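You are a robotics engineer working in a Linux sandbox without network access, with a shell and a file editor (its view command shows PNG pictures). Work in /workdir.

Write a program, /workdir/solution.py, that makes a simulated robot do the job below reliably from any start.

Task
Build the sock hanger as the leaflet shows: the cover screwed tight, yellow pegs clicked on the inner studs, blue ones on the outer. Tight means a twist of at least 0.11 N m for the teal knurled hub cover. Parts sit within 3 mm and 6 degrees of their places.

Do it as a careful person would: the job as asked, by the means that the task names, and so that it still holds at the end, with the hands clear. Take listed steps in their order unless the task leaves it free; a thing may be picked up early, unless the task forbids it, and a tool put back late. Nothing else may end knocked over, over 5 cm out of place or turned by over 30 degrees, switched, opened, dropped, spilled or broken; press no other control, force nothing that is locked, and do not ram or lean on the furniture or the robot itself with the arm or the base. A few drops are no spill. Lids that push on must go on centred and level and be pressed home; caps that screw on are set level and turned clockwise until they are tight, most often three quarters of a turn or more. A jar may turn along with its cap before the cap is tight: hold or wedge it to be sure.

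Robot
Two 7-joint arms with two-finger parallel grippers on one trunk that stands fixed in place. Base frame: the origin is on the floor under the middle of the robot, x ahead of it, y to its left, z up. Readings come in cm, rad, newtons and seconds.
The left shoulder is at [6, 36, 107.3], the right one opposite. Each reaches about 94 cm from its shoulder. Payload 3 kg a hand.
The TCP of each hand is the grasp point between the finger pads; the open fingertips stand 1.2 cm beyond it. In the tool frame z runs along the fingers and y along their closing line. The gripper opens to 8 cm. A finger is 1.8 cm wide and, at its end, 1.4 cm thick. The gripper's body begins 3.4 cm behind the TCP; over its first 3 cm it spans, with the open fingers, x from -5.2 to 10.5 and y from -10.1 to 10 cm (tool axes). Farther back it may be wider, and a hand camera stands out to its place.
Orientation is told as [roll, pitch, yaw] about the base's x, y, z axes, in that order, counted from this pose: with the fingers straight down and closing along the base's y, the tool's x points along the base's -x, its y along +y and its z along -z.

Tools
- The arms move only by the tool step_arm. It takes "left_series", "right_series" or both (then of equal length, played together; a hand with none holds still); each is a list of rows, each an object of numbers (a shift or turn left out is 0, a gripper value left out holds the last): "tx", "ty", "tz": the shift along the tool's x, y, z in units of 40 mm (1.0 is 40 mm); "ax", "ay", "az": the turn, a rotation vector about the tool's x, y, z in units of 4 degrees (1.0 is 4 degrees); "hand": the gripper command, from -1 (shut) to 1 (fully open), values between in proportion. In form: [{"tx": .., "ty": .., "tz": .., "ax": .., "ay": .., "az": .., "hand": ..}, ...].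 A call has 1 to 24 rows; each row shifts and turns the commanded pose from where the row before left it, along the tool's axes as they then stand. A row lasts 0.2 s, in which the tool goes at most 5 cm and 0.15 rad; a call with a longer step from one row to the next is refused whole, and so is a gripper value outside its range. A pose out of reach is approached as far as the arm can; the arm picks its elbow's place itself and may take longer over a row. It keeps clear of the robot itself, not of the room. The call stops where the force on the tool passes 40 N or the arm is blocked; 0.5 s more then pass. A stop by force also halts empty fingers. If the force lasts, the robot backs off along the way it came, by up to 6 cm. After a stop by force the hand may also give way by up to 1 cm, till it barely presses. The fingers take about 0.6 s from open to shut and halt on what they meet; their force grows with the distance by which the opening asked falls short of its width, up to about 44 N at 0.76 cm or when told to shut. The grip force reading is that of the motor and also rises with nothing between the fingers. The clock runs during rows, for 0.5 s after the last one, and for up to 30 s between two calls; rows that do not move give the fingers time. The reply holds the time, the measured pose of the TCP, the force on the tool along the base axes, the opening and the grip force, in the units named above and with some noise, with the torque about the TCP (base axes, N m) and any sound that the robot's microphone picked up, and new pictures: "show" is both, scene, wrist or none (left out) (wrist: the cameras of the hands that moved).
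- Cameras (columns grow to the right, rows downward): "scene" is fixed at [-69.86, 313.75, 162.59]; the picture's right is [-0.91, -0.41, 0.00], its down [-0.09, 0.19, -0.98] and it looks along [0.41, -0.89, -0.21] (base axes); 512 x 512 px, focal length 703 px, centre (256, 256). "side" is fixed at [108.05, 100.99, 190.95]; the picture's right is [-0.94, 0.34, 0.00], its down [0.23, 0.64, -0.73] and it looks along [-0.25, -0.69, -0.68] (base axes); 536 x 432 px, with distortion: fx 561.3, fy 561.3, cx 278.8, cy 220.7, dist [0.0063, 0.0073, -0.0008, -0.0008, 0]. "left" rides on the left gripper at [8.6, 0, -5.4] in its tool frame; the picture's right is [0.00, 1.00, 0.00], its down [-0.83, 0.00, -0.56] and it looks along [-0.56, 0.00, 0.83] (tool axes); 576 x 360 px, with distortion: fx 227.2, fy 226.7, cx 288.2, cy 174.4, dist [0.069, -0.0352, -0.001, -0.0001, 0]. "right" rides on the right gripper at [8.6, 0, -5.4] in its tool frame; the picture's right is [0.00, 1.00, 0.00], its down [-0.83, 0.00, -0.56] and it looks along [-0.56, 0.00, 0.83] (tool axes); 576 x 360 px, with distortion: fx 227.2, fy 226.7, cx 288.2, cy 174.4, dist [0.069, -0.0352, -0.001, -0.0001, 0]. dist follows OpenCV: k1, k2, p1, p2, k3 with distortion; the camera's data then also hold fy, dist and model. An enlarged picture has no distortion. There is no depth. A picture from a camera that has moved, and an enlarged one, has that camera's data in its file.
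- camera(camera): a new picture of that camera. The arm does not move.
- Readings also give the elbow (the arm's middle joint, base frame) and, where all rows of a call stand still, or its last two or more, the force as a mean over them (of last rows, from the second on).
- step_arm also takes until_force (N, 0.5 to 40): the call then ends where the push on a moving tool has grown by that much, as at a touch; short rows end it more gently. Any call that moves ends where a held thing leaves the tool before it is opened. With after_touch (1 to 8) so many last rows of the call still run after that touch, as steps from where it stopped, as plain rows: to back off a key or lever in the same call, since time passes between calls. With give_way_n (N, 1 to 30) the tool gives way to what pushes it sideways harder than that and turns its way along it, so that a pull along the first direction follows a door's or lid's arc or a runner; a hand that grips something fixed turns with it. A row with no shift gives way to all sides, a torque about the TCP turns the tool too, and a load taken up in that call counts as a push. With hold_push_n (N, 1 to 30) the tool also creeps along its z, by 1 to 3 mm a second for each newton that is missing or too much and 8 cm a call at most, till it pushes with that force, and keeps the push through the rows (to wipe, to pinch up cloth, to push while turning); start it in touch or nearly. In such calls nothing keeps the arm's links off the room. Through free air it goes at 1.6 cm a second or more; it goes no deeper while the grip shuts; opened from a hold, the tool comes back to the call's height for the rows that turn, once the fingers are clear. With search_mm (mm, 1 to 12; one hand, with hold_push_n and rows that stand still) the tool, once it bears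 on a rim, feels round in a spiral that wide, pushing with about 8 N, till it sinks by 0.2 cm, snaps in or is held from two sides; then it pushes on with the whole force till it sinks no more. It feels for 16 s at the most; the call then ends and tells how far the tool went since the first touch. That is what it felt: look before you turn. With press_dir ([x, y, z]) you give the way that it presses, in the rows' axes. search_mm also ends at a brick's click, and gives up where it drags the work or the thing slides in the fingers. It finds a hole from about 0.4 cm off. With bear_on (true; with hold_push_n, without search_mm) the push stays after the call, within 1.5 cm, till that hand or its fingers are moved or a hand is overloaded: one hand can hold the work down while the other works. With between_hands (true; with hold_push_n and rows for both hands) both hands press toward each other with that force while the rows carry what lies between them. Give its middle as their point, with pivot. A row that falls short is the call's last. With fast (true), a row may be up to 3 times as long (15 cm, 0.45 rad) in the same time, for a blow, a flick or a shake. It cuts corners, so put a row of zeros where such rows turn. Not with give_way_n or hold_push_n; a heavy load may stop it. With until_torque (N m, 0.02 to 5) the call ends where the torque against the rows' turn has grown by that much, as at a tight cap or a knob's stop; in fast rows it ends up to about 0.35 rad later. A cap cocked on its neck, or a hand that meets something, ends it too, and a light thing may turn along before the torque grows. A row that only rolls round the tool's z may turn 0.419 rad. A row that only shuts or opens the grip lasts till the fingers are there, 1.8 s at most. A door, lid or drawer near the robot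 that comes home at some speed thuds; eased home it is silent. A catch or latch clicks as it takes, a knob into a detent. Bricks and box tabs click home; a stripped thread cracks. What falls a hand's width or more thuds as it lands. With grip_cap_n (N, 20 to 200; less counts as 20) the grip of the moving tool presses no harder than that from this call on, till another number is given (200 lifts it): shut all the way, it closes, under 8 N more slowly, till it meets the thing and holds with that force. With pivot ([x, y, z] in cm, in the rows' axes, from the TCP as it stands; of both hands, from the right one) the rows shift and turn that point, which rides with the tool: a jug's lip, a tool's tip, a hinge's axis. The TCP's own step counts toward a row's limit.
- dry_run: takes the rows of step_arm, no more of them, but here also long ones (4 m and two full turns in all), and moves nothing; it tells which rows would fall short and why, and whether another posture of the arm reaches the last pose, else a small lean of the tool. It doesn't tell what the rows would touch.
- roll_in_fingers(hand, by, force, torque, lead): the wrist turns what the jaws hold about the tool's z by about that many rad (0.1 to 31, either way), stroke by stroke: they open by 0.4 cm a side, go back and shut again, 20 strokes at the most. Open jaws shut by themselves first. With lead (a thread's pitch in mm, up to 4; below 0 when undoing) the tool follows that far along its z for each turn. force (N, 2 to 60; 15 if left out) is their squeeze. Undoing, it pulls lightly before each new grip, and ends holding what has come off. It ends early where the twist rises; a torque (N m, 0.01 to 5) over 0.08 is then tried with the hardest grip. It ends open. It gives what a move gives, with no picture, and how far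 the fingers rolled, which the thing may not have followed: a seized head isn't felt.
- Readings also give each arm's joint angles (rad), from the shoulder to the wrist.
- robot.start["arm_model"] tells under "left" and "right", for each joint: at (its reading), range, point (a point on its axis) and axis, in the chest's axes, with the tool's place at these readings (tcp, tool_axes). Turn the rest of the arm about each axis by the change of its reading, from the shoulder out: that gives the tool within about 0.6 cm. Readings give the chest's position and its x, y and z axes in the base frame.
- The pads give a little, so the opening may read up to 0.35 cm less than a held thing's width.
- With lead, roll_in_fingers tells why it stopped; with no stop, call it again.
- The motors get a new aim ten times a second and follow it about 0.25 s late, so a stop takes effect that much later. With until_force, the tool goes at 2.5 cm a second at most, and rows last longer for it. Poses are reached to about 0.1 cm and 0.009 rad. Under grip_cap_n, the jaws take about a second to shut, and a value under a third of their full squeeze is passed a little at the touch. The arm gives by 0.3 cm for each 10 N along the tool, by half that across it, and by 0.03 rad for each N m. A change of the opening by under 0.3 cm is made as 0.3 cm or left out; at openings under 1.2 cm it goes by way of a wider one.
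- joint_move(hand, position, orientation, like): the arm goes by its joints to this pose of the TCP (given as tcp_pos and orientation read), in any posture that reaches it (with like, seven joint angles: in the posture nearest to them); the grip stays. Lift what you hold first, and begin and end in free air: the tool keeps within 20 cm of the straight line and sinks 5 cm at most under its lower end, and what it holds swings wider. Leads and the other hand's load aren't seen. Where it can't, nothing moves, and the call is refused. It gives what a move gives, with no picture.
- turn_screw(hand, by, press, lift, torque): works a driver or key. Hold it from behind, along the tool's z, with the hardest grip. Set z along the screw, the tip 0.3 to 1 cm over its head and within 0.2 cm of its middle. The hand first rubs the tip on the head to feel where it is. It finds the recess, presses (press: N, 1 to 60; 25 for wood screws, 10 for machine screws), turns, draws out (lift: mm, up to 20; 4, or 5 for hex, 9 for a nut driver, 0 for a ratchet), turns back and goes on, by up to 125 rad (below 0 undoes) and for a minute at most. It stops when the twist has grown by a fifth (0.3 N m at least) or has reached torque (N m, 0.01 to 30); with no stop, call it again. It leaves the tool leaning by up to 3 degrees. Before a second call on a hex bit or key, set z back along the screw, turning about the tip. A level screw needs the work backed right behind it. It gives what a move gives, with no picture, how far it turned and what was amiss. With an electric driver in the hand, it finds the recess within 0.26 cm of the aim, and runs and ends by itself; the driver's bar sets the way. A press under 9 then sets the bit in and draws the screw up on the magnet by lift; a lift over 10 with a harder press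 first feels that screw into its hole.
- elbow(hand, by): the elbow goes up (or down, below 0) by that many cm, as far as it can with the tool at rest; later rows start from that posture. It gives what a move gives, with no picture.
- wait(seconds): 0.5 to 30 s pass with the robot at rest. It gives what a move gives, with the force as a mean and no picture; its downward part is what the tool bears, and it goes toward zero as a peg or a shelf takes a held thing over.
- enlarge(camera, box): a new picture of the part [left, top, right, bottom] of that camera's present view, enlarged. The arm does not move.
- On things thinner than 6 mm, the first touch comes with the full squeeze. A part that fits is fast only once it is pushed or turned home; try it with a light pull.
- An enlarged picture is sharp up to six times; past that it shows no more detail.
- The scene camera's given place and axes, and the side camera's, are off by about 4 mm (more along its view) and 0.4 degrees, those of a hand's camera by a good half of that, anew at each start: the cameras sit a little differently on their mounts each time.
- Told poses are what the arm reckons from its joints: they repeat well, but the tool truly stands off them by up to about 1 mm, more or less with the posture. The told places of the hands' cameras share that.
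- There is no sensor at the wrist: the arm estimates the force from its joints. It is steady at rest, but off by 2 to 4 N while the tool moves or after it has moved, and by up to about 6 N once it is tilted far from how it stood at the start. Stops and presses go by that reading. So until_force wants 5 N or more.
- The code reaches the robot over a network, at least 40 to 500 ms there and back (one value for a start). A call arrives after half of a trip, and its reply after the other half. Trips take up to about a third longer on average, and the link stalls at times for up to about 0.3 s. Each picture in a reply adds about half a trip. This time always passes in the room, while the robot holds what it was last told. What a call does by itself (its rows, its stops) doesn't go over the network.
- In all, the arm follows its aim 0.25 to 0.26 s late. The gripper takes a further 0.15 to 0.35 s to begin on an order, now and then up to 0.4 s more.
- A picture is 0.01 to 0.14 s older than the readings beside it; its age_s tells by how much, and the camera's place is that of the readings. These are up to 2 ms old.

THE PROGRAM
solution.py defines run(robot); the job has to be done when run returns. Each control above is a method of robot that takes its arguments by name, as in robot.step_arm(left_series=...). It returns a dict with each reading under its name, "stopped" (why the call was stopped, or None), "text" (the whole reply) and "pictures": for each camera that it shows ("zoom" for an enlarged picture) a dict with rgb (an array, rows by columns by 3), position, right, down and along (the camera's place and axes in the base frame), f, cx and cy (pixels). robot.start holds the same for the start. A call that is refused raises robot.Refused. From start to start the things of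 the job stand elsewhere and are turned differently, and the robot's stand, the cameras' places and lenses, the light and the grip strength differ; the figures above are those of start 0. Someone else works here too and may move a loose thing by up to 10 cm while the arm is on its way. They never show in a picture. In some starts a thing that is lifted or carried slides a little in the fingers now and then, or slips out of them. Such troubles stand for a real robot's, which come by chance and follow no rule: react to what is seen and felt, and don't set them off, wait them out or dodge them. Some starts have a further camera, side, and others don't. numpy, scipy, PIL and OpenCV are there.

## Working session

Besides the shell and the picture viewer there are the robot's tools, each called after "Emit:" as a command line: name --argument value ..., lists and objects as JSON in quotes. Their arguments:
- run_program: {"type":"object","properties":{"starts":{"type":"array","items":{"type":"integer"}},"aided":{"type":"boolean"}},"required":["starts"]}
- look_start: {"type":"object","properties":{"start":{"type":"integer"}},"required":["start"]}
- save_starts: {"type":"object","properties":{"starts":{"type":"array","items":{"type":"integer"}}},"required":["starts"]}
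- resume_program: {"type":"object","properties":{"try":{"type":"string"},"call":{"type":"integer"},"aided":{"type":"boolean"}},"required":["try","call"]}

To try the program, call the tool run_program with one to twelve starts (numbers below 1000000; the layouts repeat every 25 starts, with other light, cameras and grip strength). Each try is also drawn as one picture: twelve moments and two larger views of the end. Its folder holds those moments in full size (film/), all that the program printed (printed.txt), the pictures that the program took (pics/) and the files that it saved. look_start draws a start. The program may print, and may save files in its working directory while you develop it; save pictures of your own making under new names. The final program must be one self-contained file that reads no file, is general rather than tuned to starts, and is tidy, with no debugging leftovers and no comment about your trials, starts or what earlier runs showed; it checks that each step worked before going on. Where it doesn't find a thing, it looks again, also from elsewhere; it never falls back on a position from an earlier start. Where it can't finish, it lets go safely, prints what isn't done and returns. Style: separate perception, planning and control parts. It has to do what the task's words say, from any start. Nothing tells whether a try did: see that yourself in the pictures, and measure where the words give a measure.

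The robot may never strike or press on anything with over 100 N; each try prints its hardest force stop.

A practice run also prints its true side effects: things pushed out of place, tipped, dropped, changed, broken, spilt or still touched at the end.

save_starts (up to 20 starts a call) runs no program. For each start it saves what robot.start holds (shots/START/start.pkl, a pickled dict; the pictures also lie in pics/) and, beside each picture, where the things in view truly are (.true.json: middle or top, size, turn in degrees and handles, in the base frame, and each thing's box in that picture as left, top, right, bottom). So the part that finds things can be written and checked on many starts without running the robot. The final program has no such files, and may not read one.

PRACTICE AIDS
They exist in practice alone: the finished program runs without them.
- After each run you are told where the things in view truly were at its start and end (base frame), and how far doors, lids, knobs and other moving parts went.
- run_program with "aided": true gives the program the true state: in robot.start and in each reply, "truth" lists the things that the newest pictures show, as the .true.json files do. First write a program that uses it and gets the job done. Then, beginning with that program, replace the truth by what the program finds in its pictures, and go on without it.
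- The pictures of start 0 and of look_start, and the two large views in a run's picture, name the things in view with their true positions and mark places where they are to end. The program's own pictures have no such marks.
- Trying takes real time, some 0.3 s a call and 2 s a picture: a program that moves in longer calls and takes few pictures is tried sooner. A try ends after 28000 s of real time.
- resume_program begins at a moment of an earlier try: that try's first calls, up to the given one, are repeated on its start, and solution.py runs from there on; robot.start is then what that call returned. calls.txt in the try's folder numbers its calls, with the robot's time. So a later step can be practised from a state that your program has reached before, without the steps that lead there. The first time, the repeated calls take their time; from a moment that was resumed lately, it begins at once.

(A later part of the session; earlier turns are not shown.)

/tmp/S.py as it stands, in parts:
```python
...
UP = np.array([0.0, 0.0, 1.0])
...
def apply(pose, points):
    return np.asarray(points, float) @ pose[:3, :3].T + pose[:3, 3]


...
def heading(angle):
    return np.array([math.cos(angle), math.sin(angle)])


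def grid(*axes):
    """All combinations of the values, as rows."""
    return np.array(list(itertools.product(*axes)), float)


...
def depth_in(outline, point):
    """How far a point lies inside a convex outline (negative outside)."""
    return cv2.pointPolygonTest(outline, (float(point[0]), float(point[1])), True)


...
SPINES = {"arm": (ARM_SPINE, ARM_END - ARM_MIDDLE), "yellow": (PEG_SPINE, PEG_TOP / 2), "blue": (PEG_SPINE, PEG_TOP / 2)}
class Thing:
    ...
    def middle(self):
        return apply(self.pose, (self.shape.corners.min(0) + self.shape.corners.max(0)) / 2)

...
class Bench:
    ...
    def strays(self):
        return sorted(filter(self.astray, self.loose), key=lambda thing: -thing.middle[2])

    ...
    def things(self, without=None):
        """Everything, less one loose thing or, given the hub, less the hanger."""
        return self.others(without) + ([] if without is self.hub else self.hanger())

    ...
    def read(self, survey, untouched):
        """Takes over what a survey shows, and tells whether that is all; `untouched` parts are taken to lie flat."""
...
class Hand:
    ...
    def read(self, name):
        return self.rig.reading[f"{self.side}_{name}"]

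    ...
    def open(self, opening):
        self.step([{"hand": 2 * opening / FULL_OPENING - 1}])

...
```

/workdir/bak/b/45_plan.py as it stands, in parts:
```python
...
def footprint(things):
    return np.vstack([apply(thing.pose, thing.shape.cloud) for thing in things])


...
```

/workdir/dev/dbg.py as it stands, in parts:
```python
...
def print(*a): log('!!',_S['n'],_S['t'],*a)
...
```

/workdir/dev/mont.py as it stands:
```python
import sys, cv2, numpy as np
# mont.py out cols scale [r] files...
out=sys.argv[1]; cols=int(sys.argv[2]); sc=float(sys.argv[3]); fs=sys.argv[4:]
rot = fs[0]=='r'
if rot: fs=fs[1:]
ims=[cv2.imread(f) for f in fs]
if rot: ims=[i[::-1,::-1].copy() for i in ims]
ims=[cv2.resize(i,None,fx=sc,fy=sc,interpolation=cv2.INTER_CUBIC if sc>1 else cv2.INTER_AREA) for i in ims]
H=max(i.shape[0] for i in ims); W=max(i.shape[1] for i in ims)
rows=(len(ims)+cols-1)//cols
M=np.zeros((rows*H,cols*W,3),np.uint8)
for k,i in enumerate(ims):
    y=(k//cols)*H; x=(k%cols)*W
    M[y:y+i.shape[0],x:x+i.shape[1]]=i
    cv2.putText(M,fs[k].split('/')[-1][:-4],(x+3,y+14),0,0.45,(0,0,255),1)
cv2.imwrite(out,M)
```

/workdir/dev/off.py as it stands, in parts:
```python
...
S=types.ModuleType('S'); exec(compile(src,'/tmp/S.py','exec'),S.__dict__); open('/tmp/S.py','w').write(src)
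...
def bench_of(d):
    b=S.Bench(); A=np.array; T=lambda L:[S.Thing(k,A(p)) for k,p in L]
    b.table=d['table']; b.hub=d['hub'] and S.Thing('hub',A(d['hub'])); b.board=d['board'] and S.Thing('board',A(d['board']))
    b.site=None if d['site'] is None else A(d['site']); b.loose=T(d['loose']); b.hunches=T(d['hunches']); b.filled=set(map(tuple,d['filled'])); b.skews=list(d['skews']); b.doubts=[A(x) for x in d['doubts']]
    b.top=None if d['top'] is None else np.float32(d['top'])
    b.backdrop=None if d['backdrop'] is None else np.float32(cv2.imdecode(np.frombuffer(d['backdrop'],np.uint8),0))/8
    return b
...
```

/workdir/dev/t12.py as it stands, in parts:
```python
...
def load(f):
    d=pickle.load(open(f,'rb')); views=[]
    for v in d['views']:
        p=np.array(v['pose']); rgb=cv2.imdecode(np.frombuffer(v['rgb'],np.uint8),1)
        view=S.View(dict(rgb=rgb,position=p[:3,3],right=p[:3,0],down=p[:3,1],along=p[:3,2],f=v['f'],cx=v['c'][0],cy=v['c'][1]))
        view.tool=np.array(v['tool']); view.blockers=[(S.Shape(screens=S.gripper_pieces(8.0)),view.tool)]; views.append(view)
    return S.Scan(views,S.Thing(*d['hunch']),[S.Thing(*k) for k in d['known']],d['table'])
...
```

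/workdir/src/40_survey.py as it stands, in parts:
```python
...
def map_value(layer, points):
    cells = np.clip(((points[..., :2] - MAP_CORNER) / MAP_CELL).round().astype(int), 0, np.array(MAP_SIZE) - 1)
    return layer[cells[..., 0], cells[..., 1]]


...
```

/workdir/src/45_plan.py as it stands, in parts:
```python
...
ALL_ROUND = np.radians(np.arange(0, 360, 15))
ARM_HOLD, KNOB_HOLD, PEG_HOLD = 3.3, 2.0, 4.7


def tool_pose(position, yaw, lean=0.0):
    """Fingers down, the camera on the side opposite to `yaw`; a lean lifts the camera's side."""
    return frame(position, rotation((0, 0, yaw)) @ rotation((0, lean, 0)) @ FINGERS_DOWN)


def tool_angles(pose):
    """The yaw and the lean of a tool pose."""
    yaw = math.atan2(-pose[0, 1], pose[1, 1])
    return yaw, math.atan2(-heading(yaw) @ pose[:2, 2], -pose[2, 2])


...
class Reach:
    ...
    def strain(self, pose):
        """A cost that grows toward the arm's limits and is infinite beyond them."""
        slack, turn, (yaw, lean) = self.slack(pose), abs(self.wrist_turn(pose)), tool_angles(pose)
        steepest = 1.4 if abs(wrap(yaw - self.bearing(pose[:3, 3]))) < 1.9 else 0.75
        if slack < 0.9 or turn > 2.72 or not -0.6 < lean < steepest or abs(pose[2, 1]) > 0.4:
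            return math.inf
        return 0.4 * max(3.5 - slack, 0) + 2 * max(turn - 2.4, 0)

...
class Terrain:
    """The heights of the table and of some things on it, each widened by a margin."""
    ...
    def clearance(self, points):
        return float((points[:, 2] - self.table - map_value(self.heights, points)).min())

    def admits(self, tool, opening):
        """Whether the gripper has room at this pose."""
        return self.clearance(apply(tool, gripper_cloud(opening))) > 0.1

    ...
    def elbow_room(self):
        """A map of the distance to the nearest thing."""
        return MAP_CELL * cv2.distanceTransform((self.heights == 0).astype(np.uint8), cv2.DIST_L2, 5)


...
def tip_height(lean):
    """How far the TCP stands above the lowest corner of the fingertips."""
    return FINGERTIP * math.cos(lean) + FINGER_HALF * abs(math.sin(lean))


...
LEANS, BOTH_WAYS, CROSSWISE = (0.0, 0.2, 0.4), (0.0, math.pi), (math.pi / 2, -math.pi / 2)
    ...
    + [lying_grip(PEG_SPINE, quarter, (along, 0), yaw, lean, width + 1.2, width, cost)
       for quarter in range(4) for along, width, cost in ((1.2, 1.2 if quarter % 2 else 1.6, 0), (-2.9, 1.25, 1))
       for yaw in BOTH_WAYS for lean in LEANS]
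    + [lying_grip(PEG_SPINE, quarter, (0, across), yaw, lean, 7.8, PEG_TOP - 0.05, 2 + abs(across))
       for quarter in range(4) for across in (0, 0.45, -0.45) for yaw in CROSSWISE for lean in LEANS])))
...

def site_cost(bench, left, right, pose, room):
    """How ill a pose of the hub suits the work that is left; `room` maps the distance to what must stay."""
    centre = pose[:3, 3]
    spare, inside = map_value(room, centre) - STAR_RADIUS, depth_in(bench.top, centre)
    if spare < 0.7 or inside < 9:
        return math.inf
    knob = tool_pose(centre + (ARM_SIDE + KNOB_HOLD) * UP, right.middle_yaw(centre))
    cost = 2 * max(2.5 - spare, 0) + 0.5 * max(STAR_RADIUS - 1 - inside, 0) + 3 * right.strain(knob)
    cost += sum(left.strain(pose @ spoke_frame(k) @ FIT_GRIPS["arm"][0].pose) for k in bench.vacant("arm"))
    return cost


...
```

```bash
cd /workdir && cat dev/dbg.py dev/mk.sh dev/off.py dev/t15.py dev/slip.py dev/e12.py dev/sum.py
```

```text
# ---- dev logging ----
import time as _time, traceback as _tb
np.set_printoptions(precision=2,suppress=True,linewidth=200)
def xyyaw(p): return np.array([*p[:3,3],np.degrees(yaw_of(p))])
def tw(p): return np.concatenate([p[:3,3],np.degrees(rotvec(p[:3,:3]))])
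_KNOWN=('t:','left_','right_','chest','left joints','right joints')
def extra(r): return ' | '.join(l for l in r['text'].split('\n') if not l.startswith(_KNOWN+('stops so far',)))
_log=open('log.txt','w'); _print=print; _S={'n':0,'t':0,'rig':None}
def log(*a): _print(*a,file=_log,flush=True)
def print(*a): log('!!',_S['n'],_S['t'],*a)
_names={id(HUB):'hub',id(ARM):'arm',id(COVER):'cover',id(PEG):'peg',id(HUB_OUTLINE):'outline',id(BOARD):'board'}
def dump(view,items,tag='',blockers=()):
    sc=1.5
    im=cv2.resize(view.rgb[...,::-1],None,fx=sc,fy=sc,interpolation=cv2.INTER_CUBIC)
    for sh,pose in items:
        p=sh.trace(view,pose,blockers,spacing=5)[2]
        for u in view.project(apply(pose,p)):
            cv2.circle(im,tuple(((u+0.5)*sc*8-4).round().astype(int)),7,(0,0,255),-1,cv2.LINE_AA,3)
    cv2.imwrite('ov%04d_%s.jpg'%(_S['n'],tag),im)
_call=Rig.call
def _logged_call(self,name,**a):
    r=_call(self,name,**a); _S['n']+=1; _S['t']=r.get('t'); _S['rig']=self
    if name not in ('camera','enlarge'):
        for h in self.hands:
            if f'{h.side}_series' in a or a.get('hand')==h.side:
                log(f"    {_S['n']} t={r['t']} {h.side[0]}{len(a.get(h.side+'_series',[]))} p={h.position} a={np.array(tool_angles(h.pose))} F={np.array(h.read('force'))} Mz={h.read('moment')[2]} w={h.width} j={np.array(h.read('joint angles')).round(1)}",extra(r))
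    return r
Rig.call=_logged_call
_sfit=Sighting.fit
def _logged_fit(self,shape,pose,view,basis,blockers=()):
    f=_sfit(self,shape,pose,view,basis,blockers); held=self is HELD
    log(f"  FIT {_S['n']} {'held' if held else 'rest'} {_names[id(shape)]} s={f.support:.2f} n={f.count} at={xyyaw(f.pose)} d={tw(inverse(pose@basis)@f.pose@basis)}")
    if f.support<0.72 or (held and (shape is not PEG or gap(pose,f.pose)[0]>0.2)): dump(view,[(shape,f.pose)],_names[id(shape)],blockers)
    return f
Sighting.fit=_logged_fit
def _wrap(cls,name,after=None):
    f=getattr(cls,name)
    def g(self,*a,**k):
        log(f"> {name} {_S['n']} t={_S['t']}",*[x if isinstance(x,(str,int,float,tuple)) else getattr(x,'side',getattr(x,'kind','')) for x in a])
        r=f(self,*a,**k)
        if after: after(self,r,*a)
        return r
    setattr(cls,name,g)
def desc(t):
    return f"{t.kind[0]}{np.array([*t.middle[:2],math.degrees(yaw_of(t.pose))]).round(1)}"+('' if t.upright else f"(z{t.middle[2]:.1f} up{t.pose[2,:3].round(2)})")
def _stock(self,r,*a):
    b=self.bench; log('  STOCK table',round(b.table,2),'hub',xyyaw(b.hub.pose),'board',b.board and xyyaw(b.board.pose),'edge',b.top[:,0].min().round(1),'backdrop',MAP_POINTS[b.backdrop>0][:,0].min() if b.backdrop.any() else None,'filled',len(b.filled))
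    log('    loose',' '.join(map(desc,b.loose))); log('    hunches',' '.join(map(desc,b.hunches)))
_wrap(Handler,'take_stock',_stock)
_wrap(Handler,'calibrate',lambda s,r,h:log('  MOUNT',h.side,(h.mount*[1,1,1,100,100,100]).round(3).tolist(),'bias',h.bias,'hub',xyyaw(s.bench.hub.pose)))
_wrap(Handler,'take',lambda s,r,*a:log('  TOOK',r.thing.kind,r.hand.side,'spoke',r.spoke,'grip',np.array([*r.grip.pose[:3,3],*tool_angles(r.grip.pose),r.grip.width]),'tool',np.array(tool_angles(r.hand.pose)),'goal',xyyaw(r.goal),'up',r.goal[2,2].round(2),'cost',round(r.cost,2)) if r else log('  NOPLAN'))
for _n in ('set_aside','put_down','examine','unload','set_down','carry_hanger'): _wrap(Handler,_n)
for _n in ('site_hub','fit_arm','fit_cover','tighten','straighten','fit_peg','inspect','recover','finish','fetch','make_room'): _wrap(Assembly,_n)
_wrap(Assembly,'turn_cover')
_cs=Assembly.check_seat
def _logged_seat(self,thing,spoke,view,sigma):
    f=fit_pose(thing.shape,thing.pose,[view],sigma,blockers=self.bench.blockers(thing))
    log(f"  SEAT {_S['n']} {thing.kind} {spoke} s={f.support:.2f}",tw(inverse(thing.pose)@f.pose))
    try: return _cs(self,thing,spoke,view,sigma)
    except Mishap: dump(view,[(thing.shape,f.pose)],'seat'); raise
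Assembly.check_seat=_logged_seat
_fp=fit_pose; _last=[]
def fit_pose(*a,**k):
    f=_fp(*a,**k); _last.append(f); del _last[:-8]; return f
_rc=Bench.read_cover
def _logged_cover(self,view):
    c=_rc(self,view); f=_last[-1]; log(f"  COVER {_S['n']} s={f.support:.2f}",f.pose[:3,3],'h',round(f.pose[2,3]-self.hub.pose[2,3],3))
    if f.support<0.65: dump(view,[(COVER,f.pose)],'cover')
    return c
Bench.read_cover=_logged_cover
_rh=Bench.read_hanger
def _logged_hanger(self,view):
    r=_rh(self,view); log(f"  HANGER {_S['n']} hub",xyyaw(self.hub.pose),'skews',np.degrees(self.skews).round(1),'s',np.array([f.support for f in _last[-7:]]))
    if not r or not _S.get('hanger'): _S['hanger']=1; dump(view,[(HUB_OUTLINE,self.hub.pose)]+placed(self.fitted()),'hanger')
    return r
Bench.read_hanger=_logged_hanger
_sf=Scan.fit
def _logged_scan(self):
    f=_sf(self); t=Thing(self.hunch.kind,f.pose); log(f"  SCAN {_S['n']} s={f.support:.2f} n={f.count}",desc(self.hunch),'->',desc(t),'low',round(t.corners[:,2].min()-self.table,2))
    for k,v in enumerate(self.views): dump(v,[(t.shape,t.pose)],f'scan{k}',self.blockers)
    import pickle
    with open(f"scan{_S['n']:04d}.pkl",'wb') as o:
        pickle.dump(dict(hunch=(self.hunch.kind,self.hunch.pose),known=[(k.kind,k.pose) for k in self.known],table=self.table,n=_S['n'],
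                         views=[dict(rgb=cv2.imencode('.png',v.rgb)[1].tobytes(),pose=v.pose.tolist(),f=float(v.focal[0]),c=(v.centre+0.5).tolist(),tool=v.tool.tolist()) for v in self.views]),o)
    return f
Scan.fit=_logged_scan
def _pack(v):
    return dict(rgb=cv2.imencode('.png',v.rgb)[1].tobytes(),pose=v.pose.tolist(),f=v.focal.tolist(),c=(v.centre+0.5).tolist(),dist=None if v.dist is None else v.dist.tolist(),tool=v.tool.tolist())
def _state(b):
    L=lambda ts:[(t.kind,t.pose.tolist()) for t in ts]
    return dict(table=b.table,hub=b.hub and b.hub.pose.tolist(),board=b.board and b.board.pose.tolist(),site=None if b.site is None else b.site.tolist(),loose=L(b.loose),hunches=L(b.hunches),filled=sorted(b.filled),skews=list(b.skews),doubts=[list(d) for d in b.doubts],
                top=None if b.top is None else b.top.tolist(),backdrop=None if b.backdrop is None else cv2.imencode('.png',np.uint8(b.backdrop*8))[1].tobytes())
def _save(name,d):
    import pickle
    with open(f"{name}{_S['n']:04d}.pkl",'wb') as o: pickle.dump(d,o)
_read=Bench.read
def _logged_read(self,survey,untouched):
    _save('survey',dict(views=[_pack(v) for v in survey.views],bench=_state(self),untouched=untouched))
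    r=_read(self,survey,untouched); log('  READ',len(survey.views),r); return r
Bench.read=_logged_read
_fetch=Assembly.fetch
def _logged_fetch(self,things):
    _save('bench',_state(self.bench)); return _fetch(self,things)
Assembly.fetch=_logged_fetch
_run=run
def run(robot):
    try: _run(robot)
    except Exception: log(_tb.format_exc()); raise
def truth_line(tr):
    hub=[t for t in tr if 'hanger hub' in t['name']]
    if not hub: return ''
    h=hub[0]; out=[]
    for t in tr:
        if 'arm' in t['name'] and 'hanger' in t['name'] and math.dist(t['centre'][:2],h['centre'][:2])<15:
            out.append((round((t['yaw']-h['yaw']-60)%360),(t['yaw']-h['yaw']+30)%60-30))
    return f"hub {h['centre']} {h['yaw']} arms "+' '.join(f'{a}:{b:+.1f}' for a,b in sorted(out))
_call2=Rig.call
def _truth_call(self,name,**a):
    r=_call2(self,name,**a)
    if name in ('camera','enlarge') and r.get('truth'):
        import json
        with open('truth.jsonl','a') as f: f.write(json.dumps({'n':_S['n'],'truth':r['truth']})+'\n')
        s=truth_line(r['truth'])
        if s: log('  TRUTH',_S['n'],s)
    return r
Rig.call=_truth_call
#!/bin/bash
# mk.sh experiment.py : build solution.py from src + dbg + experiment
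cd /workdir; cat src/*.py dev/dbg.py "$@" > solution.py; python3 -m py_compile solution.py
"""offline helpers for survey/bench pickles"""
import sys,glob,pickle,time,types
src=''.join(open(f).read() for f in sorted(glob.glob('/workdir/src/*.py')))
S=types.ModuleType('S'); exec(compile(src,'/tmp/S.py','exec'),S.__dict__); open('/tmp/S.py','w').write(src)
import numpy as np, cv2, math, collections
np.set_printoptions(precision=2,suppress=True,linewidth=200)
def unpack(v):
    p=np.array(v['pose']); rgb=cv2.imdecode(np.frombuffer(v['rgb'],np.uint8),1)
    d=dict(rgb=rgb,position=p[:3,3],right=p[:3,0],down=p[:3,1],along=p[:3,2],f=v['f'][0],fy=v['f'][1],cx=v['c'][0],cy=v['c'][1])
    if v['dist'] is not None: d['dist']=v['dist']
    view=S.View(d); view.tool=np.array(v['tool']); view.blockers=[(S.Shape(screens=S.gripper_pieces(8.0)),view.tool)]; return view
def bench_of(d):
    b=S.Bench(); A=np.array; T=lambda L:[S.Thing(k,A(p)) for k,p in L]
    b.table=d['table']; b.hub=d['hub'] and S.Thing('hub',A(d['hub'])); b.board=d['board'] and S.Thing('board',A(d['board']))
    b.site=None if d['site'] is None else A(d['site']); b.loose=T(d['loose']); b.hunches=T(d['hunches']); b.filled=set(map(tuple,d['filled'])); b.skews=list(d['skews']); b.doubts=[A(x) for x in d['doubts']]
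    b.top=None if d['top'] is None else np.float32(d['top'])
    b.backdrop=None if d['backdrop'] is None else np.float32(cv2.imdecode(np.frombuffer(d['backdrop'],np.uint8),0))/8
    return b
def survey_of(f):
    d=pickle.load(open(f,'rb')); b=bench_of(d['bench']); return S.Survey([unpack(v) for v in d['views']],b.table),b,d['untouched']
class FakeHand:
    def __init__(s,side):
        s.side=side; g=1 if side=='left' else -1; s.reach=S.Reach(np.array([6,36*g,107.3])); s.misgivings=collections.Counter()
        s.pose=S.tool_pose((58,64*g,102),s.reach.middle_yaw((58,64*g))-0.6*g)
hands=(FakeHand('left'),FakeHand('right'))
def desc(t): return f"{t.kind[0]}{np.array([*t.middle[:2],math.degrees(S.yaw_of(t.pose))]).round(1)}"+('' if t.upright else f"(z{t.middle[2]:.1f} up{t.pose[2,:3].round(2)})")
def ortho(sv,h=0.0):
    for v,l in zip(sv.views,sv.layers):
        for k in range(3): l['rgb%d'%k]=np.float32(v.rgb[...,k])
    return np.dstack([sv.merged('rgb%d'%k,h) for k in (2,1,0)]).astype(np.uint8)
from off import *
b=bench_of(pickle.load(open(sys.argv[1],'rb')))
print([desc(t) for t in b.loose])
for t in b.strays():
    print(desc(t))
    for name,things in (('none',[]),('board',[b.board]),('all',b.things(t))):
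        T=S.Terrain(b,things,0.2); A=list(S.approaches(hands,t,S.CARRY_GRIPS[t.kind],T)); print(name,len(A))
    for h,g,tool in A: print('   ',h.side,np.array(S.tool_angles(tool)),g.pose[:3,3],g.width,round(h.reach.strain(tool),2))
    t0=time.time(); print('hind',[desc(x) for x in S.hindrances(b,hands,t)])
    p=S.plan_aside(b,hands,hands[t.kind!='arm'],t,S.CARRY_GRIPS[t.kind]); print(p and (p.hand.side,p.cost,desc(S.Thing(t.kind,p.goal))),time.time()-t0)
    for lie,ng in S.lies(t): print(len(list(S.itertools.islice(S.free_spots(b,t,lie,hands[t.kind!='arm'],ng),200))))

# ---- practice-only drop injector ----
import random as _random
_rng=_random.Random()
DROP={'arm':0.0,'cover':0.0,'yellow':0.0,'blue':0.0}; _D={'armed':False,'left':99,'seeded':False}
_travel=Handler.travel
def _drop_travel(self,hand,goal,opening=None):
    if not _D['seeded']:
        _D['seeded']=True; _rng.seed(int(hand.lens['rgb'].sum()))
    _D['armed']=bool(hand.load) and _D['left']>0 and _rng.random()<DROP.get(hand.load.thing.kind,0) and hand
    try: return _travel(self,hand,goal,opening)
    finally: _D['armed']=False
Handler.travel=_drop_travel
_step=Hand.step
def _drop_step(self,rows,**o):
    if _D['armed'] is self and len(rows)>4:
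        _D['armed']=False; _D['left']-=1
        k=_rng.randrange(1,len(rows)-2); rows=[dict(r) for r in rows[:k+3]]
        rows[k]['hand']=2*(self.width+1.2)/8-1
        _step(self,rows,**o); log('  DROP',_S['n'],self.load.thing.kind,'row',k,self.position)
        _step(self,[{'hand':-1}]); self.rig.reading['stopped']='dropped'
        return False
    return _step(self,rows,**o)
Hand.step=_drop_step
DROP.update(arm=0.12,cover=0.3,yellow=0.3,blue=0.3); _D['left']=5
import sys,glob,re
for d in sorted(glob.glob(f'/workdir/runs/{sys.argv[1]}_*')):
    L=open(d+'/log.txt').read().split('\n'); print('==',d.split('/')[-1])
    for l in L:
        if l.startswith('!!') or 'Error' in l or 'stopped in' in l or 'out of reach' in l or ('heard' in l and 'snap' not in l) or 'left the' in l:
            print('  ',re.sub(r'F=.*j=\[[^]]*\]','',l.strip())[:int(sys.argv[2]) if len(sys.argv)>2 else 170])
```

```bash
cd /workdir && cp -r src bak/e && python3 dev/t15.py runs/024_start415/bench0670.pkl; python3 dev/t15.py runs/024_start408/bench0747.pkl; ls runs/024_start415/ runs/024_start408 | grep -v "^ov" | tr '\n' ' '
```

```text
['b[ 81.6 -41.2  77.8]', 'b[ 70.8 -38.9  77.8]', 'b[ 77.2 -35.1  77.8]', 'b[ 72.9 -29.1  77.8]', 'b[ 84.7 -26.5  77.8]', 'b[ 79.4 -25.4  77.8]', 'y[ 82.4 -19.2 153.6](z74.7 up[-0.01  1.   -0.01])']
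y[ 82.4 -19.2 153.6](z74.7 up[-0.01  1.   -0.01])
none 13
board 0
all 0
hind []
None 0.01862502098083496
200
200
['b[ 63.   18.5 -73.6](z76.1 up[0.11 0.88 0.46])']
b[ 63.   18.5 -73.6](z76.1 up[0.11 0.88 0.46])
none 12
board 12
all 0
hind ['h[68.1  7.5 59.1]']
None 0.019554853439331055
200
200
runs/024_start408: bench0192.pkl bench0409.pkl bench0747.pkl calls.txt film film.png log.txt pics printed.txt scan0109.pkl scan0147.pkl scan0154.pkl scan0350.pkl scan0409.pkl scan0426.pkl scan0534.pkl scan0573.pkl scan0666.pkl scan0673.pkl scan0704.pkl scan0747.pkl scan0767.pkl scan0822.pkl scan0866.pkl scan0910.pkl scan0954.pkl scan0998.pkl scan1042.pkl scan1086.pkl scan1130.pkl scan1174.pkl scan1218.pkl solution.py survey0010.pkl survey0039.pkl survey0102.pkl survey0140.pkl survey0343.pkl survey0402.pkl survey0527.pkl survey0566.pkl survey0659.pkl survey0697.pkl survey0740.pkl survey0815.pkl survey0859.pkl survey0903.pkl survey0947.pkl survey0991.pkl survey1035.pkl survey1079.pkl survey1123.pkl survey1167.pkl survey1211.pkl survey1255.pkl truth.jsonl  runs/024_start415/: bench0230.pkl bench0253.pkl bench0279.pkl bench0670.pkl bench0693.pkl bench0729.pkl bench0764.pkl bench0799.pkl bench0834.pkl bench0869.pkl bench0904.pkl bench0939.pkl bench0975.pkl bench1010.pkl bench1045.pkl bench1080.pkl bench1115.pkl bench1150.pkl bench1185.pkl bench1220.pkl bench1255.pkl bench1291.pkl bench1326.pkl bench1361.pkl calls.txt film film.png log.txt pics printed.txt scan0110.pkl scan0170.pkl scan0279.pkl scan0311.pkl scan0609.pkl scan0670.pkl solution.py survey0010.pkl survey0039.pkl survey0072.pkl survey0103.pkl survey0163.pkl survey0272.pkl survey0304.pkl survey0602.pkl survey0663.pkl survey0693.pkl survey0729.pkl survey0764.pkl survey0799.pkl survey0834.pkl survey0869.pkl survey0904.pkl survey0939.pkl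 survey0975.pkl survey1010.pkl survey1045.pkl survey1080.pkl survey1115.pkl survey1150.pkl survey1185.pkl survey1220.pkl survey1255.pkl survey1291.pkl survey1326.pkl survey1361.pkl survey1396.pkl truth.jsonl 
```

```bash
cd /workdir && python3 dev/mont.py /tmp/m.png 2 0.8 runs/024_start415/ov0670_scan0.jpg runs/024_start415/ov0670_scan1.jpg runs/024_start408/ov0747_scan0.jpg runs/024_start408/ov0747_scan1.jpg
```

```text
(no output)
```

View /tmp/m.png

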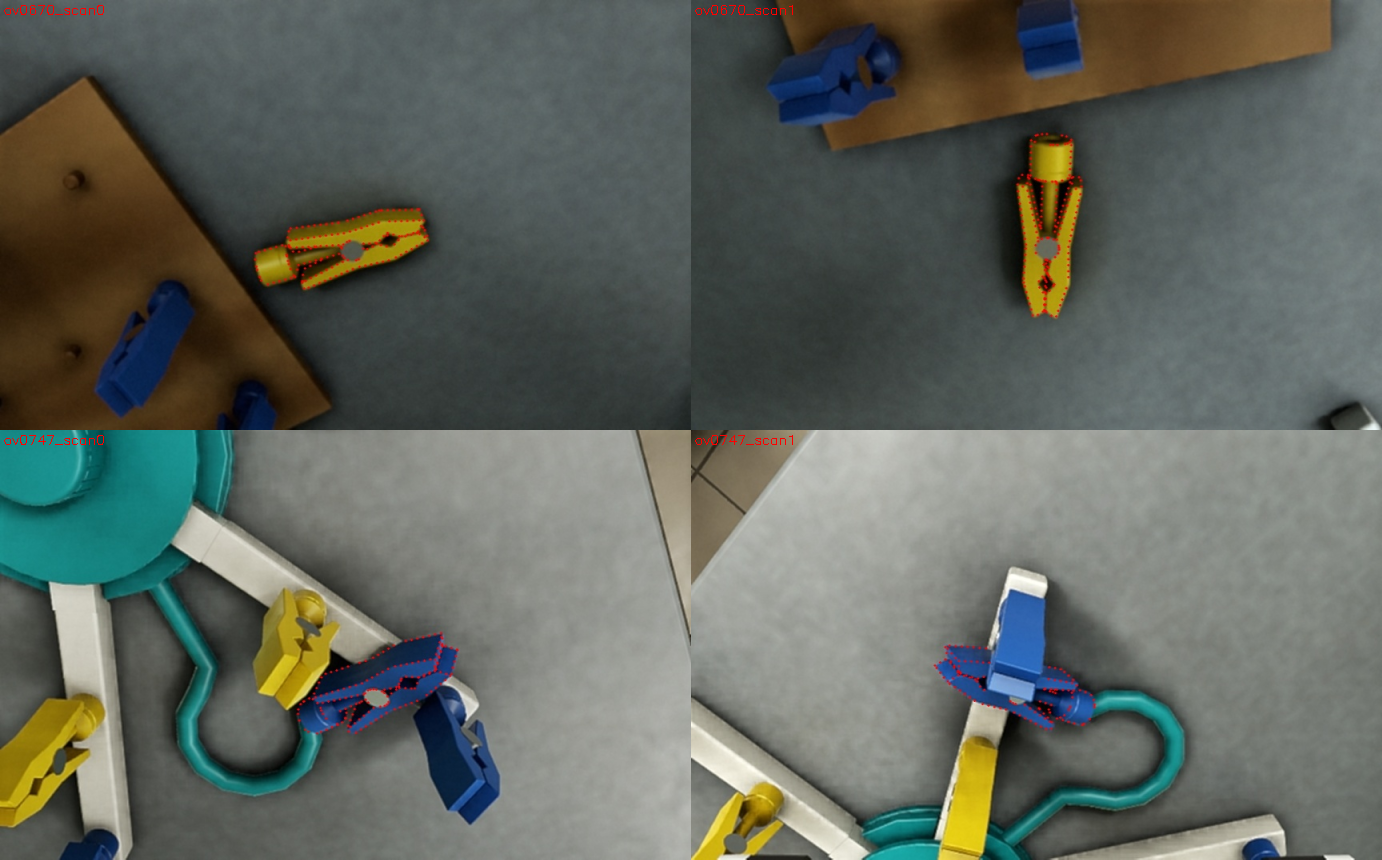

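```bash
cd /workdir && python3 - <<'E'
import re
p='src/45_plan.py'; s=open(p).read()
s=s.replace("""       for quarter in range(4) for along, width, cost in ((1.2, 1.2 if quarter % 2 else 1.6, 0), (-2.9, 1.25, 1))
       for yaw in BOTH_WAYS for lean in LEANS]
""","""       for quarter, head in enumerate((1.6, 1.2) * 2)
       for along, width, cost in ((1.2, head, 0), (2.3, head, 1), (-2.9, 1.25, 1)) for yaw in BOTH_WAYS for lean in LEANS]
""")
s=s.replace('''def site_cost(''','''def plan_shove(bench, hands, thing):
    """How to push an arm or a peg toward free room with the shut fingers: (hand, start, end), or None."""
    full, rest = Terrain(bench, bench.things(), 0.2), Terrain(bench, bench.things(thing), 0.2)
    room, (own, half) = rest.elbow_room(), SPINES[thing.kind]
    options = []
    for angle in ALL_ROUND:
        way = np.append(heading(angle), 0)
        there = thing.middle + SHOVE * way
        if rest.clearance(footprint([thing]) + SHOVE * way) < -0.9 or depth_in(bench.top, there) < 6:
            continue
        merit = min(map_value(room, there), 5) - 0.5 * way[0]
        points = apply(thing.pose @ own, grid((0, -0.85 * half, 0.85 * half), [0], [0]))
        for hand, point, yaw, lean in itertools.product(hands, points, ALL_ROUND[::2], (0.0, 0.25, 0.5)):
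            tools = [tool_pose(point + (tip_height(lean) - 0.15) * UP + along * way, yaw, lean)
                     for along in np.linspace(-2.7, SHOVE - 2, 4)]
            cost = max(map(hand.reach.strain, tools)) + lean + 0.2 * math.dist(point, thing.middle) - merit
            options.append((cost, hand, tools))
    for cost, hand, tools in sorted(options, key=lambda option: option[0]):
        if cost < math.inf and full.admits(tools[0], 0.0) and all(rest.admits(tool, 0.0) for tool in tools):
            return hand, tools[0], tools[-1]
    return None


def site_cost(''',1)
s=s.replace("ARM_HOLD, KNOB_HOLD, PEG_HOLD = 3.3, 2.0, 4.7\n","ARM_HOLD, KNOB_HOLD, PEG_HOLD = 3.3, 2.0, 4.7\nSHOVE = 3.5\n")
open(p,'w').write(s)
s=open('dev/t15.py').read()
s+='''    t0=time.time(); r=S.plan_shove(b,hands,t) if t.kind!='cover' else None
    print('shove',r and (r[0].side,r[1][:3,3],r[2][:3,3],np.array(S.tool_angles(r[1]))),round(time.time()-t0,1))
'''
open('dev/t15.py','w').write(s)
E
python3 dev/t15.py runs/024_start415/bench0670.pkl; python3 dev/t15.py runs/024_start408/bench0747.pkl
```

```text
['b[ 81.6 -41.2  77.8]', 'b[ 70.8 -38.9  77.8]', 'b[ 77.2 -35.1  77.8]', 'b[ 72.9 -29.1  77.8]', 'b[ 84.7 -26.5  77.8]', 'b[ 79.4 -25.4  77.8]', 'y[ 82.4 -19.2 153.6](z74.7 up[-0.01  1.   -0.01])']
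y[ 82.4 -19.2 153.6](z74.7 up[-0.01  1.   -0.01])
none 13
board 0
all 0
hind []
None 0.021312713623046875
200
200
shove ('right', array([ 84.97, -19.1 ,  76.04]), array([ 82.87, -15.47,  76.04]), array([2.09, 0.5 ])) 0.6
['b[ 63.   18.5 -73.6](z76.1 up[0.11 0.88 0.46])']
b[ 63.   18.5 -73.6](z76.1 up[0.11 0.88 0.46])
none 18
board 18
all 0
hind ['h[68.1  7.5 59.1]']
None 0.023253917694091797
200
200
shove None 0.2
```

```bash
cd /workdir && cat > dev/t16.py <<'E'
from off import *
import itertools
b=bench_of(pickle.load(open(sys.argv[1],'rb')))
t=b.strays()[0]
full, rest = S.Terrain(b, b.things(), 0.2), S.Terrain(b, b.things(t), 0.2)
own,half=S.SPINES[t.kind]
points = S.apply(t.pose @ own, S.grid((0, -0.85 * half, 0.85 * half), [0], [0])); print(points-(0,0,b.table))
for a in S.ALL_ROUND:
    way=np.append(S.heading(a),0); ok=[]
    for (i,point),yaw,lean,dz in itertools.product(enumerate(points),S.ALL_ROUND,(0,.25,.5),(-.15,.3)):
        tools=[S.tool_pose(point+(S.tip_height(lean)+dz)*S.UP+al*way,yaw,lean) for al in np.linspace(-2.7,1.5,4)]
        if full.admits(tools[0],0.0):
            n=sum(1 for _ in itertools.takewhile(lambda x:rest.admits(x,0.0),tools))
            if n>=3: ok.append((i,round(np.degrees(yaw)),lean,dz,n))
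    print(round(np.degrees(a)),round(rest.clearance(S.footprint([t])+3.5*way),2),round(rest.clearance(S.footprint([t])+2*way),2),len(ok),ok[:4])
E
python3 dev/t16.py runs/024_start408/bench0747.pkl
```

```text
[[62.97 18.47  2.03]
 [65.33 19.02  0.8 ]
 [60.61 17.92  3.27]]
0 0.0 -0.23 0 []
15 -0.66 -0.43 0 []
30 -0.78 -2.22 0 []
45 -0.78 -5.07 0 []
60 -4.77 -5.58 2 [(2, 75, 0, 0.3, 3), (2, 255, 0, 0.3, 3)]
75 -5.19 -5.72 0 []
90 -5.41 -6.0 0 []
105 -6.03 -6.31 0 []
120 -6.52 -6.43 0 []
135 -6.98 -6.67 0 []
150 -7.23 -6.9 0 []
165 -7.78 -7.19 0 []
180 -7.28 -5.91 0 []
195 -3.82 -4.34 0 []
210 -1.35 -0.8 0 []
225 -7.56 -4.1 0 []
240 -7.78 -6.95 0 []
255 -7.78 -7.11 0 []
270 -7.23 -6.98 0 []
285 -6.76 -6.52 0 []
300 -6.43 -6.28 0 []
315 -6.0 -6.14 0 []
330 -5.41 -2.55 2 [(2, 60, 0, 0.3, 3), (2, 240, 0, 0.3, 3)]
345 -2.13 -0.19 0 []
```

```bash
cd /workdir && python3 - <<'E'
p='src/45_plan.py'; s=open(p).read()
a=s.index('def plan_shove('); b=s.index('def site_cost(')
s=s[:a]+'''def plan_shove(bench, hands, thing):
    """How to push an arm or a peg toward free room with the shut fingers: (hand, start, end), or None."""
    full, rest = Terrain(bench, bench.things(), 0.2), Terrain(bench, bench.things(thing), 0.2)
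    room, (own, half) = rest.elbow_room(), SPINES[thing.kind]
    points = apply(thing.pose @ own, grid((0, -0.85 * half, 0.85 * half), [0], [0]))
    for (stroke, height), angle in itertools.product(SHOVES, sorted(ALL_ROUND, key=lambda angle: 0.5 * math.cos(angle) - min(
            map_value(room, thing.middle[:2] + 4 * heading(angle)), 5))):
        way = np.append(heading(angle), 0)
        if rest.clearance(footprint([thing]) + stroke * way) < -0.9 or depth_in(bench.top, thing.middle + stroke * way) < 3:
            continue
        for point, lean, yaw, hand in itertools.product(points, LEANS + (0.6,), ALL_ROUND, hands):
            tools = [tool_pose(point + (tip_height(lean) + height) * UP + along * way, yaw, lean)
                     for along in np.linspace(-2.8, stroke - 1.6, 4)]
            if (all(hand.reach.strain(tool) < math.inf and rest.admits(tool, 0.0) for tool in tools)
                    and full.admits(tools[0], 0.0)):
                return hand, tools[0], tools[-1]
    return None


'''+s[b:]
s=s.replace("SHOVE = 3.5\n","# Pushes for a part that cannot be gripped, the best first: how far, and the fingertips' height over its middle.\nSHOVES = ((3.5, -0.15), (2.0, -0.15), (2.0, 0.3), (1.0, -0.15), (1.0, 0.3))\n")
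open(p,'w').write(s)
E
python3 dev/t15.py runs/024_start415/bench0670.pkl; python3 dev/t15.py runs/024_start408/bench0747.pkl
```

```text
['b[ 81.6 -41.2  77.8]', 'b[ 70.8 -38.9  77.8]', 'b[ 77.2 -35.1  77.8]', 'b[ 72.9 -29.1  77.8]', 'b[ 84.7 -26.5  77.8]', 'b[ 79.4 -25.4  77.8]', 'y[ 82.4 -19.2 153.6](z74.7 up[-0.01  1.   -0.01])']
y[ 82.4 -19.2 153.6](z74.7 up[-0.01  1.   -0.01])
none 13
board 0
all 0
hind []
None 0.022651195526123047
200
200
shove ('right', array([ 84.83, -20.6 ,  76.07]), array([ 80.76, -18.25,  76.07]), array([2.09, 0.6 ])) 0.0
['b[ 63.   18.5 -73.6](z76.1 up[0.11 0.88 0.46])']
b[ 63.   18.5 -73.6](z76.1 up[0.11 0.88 0.46])
none 18
board 18
all 0
hind ['h[68.1  7.5 59.1]']
None 0.024691343307495117
200
200
shove ('left', array([57.91, 18.65, 78.58]), array([60.03, 18.08, 78.58]), array([-2.36,  0.2 ])) 1.6
```

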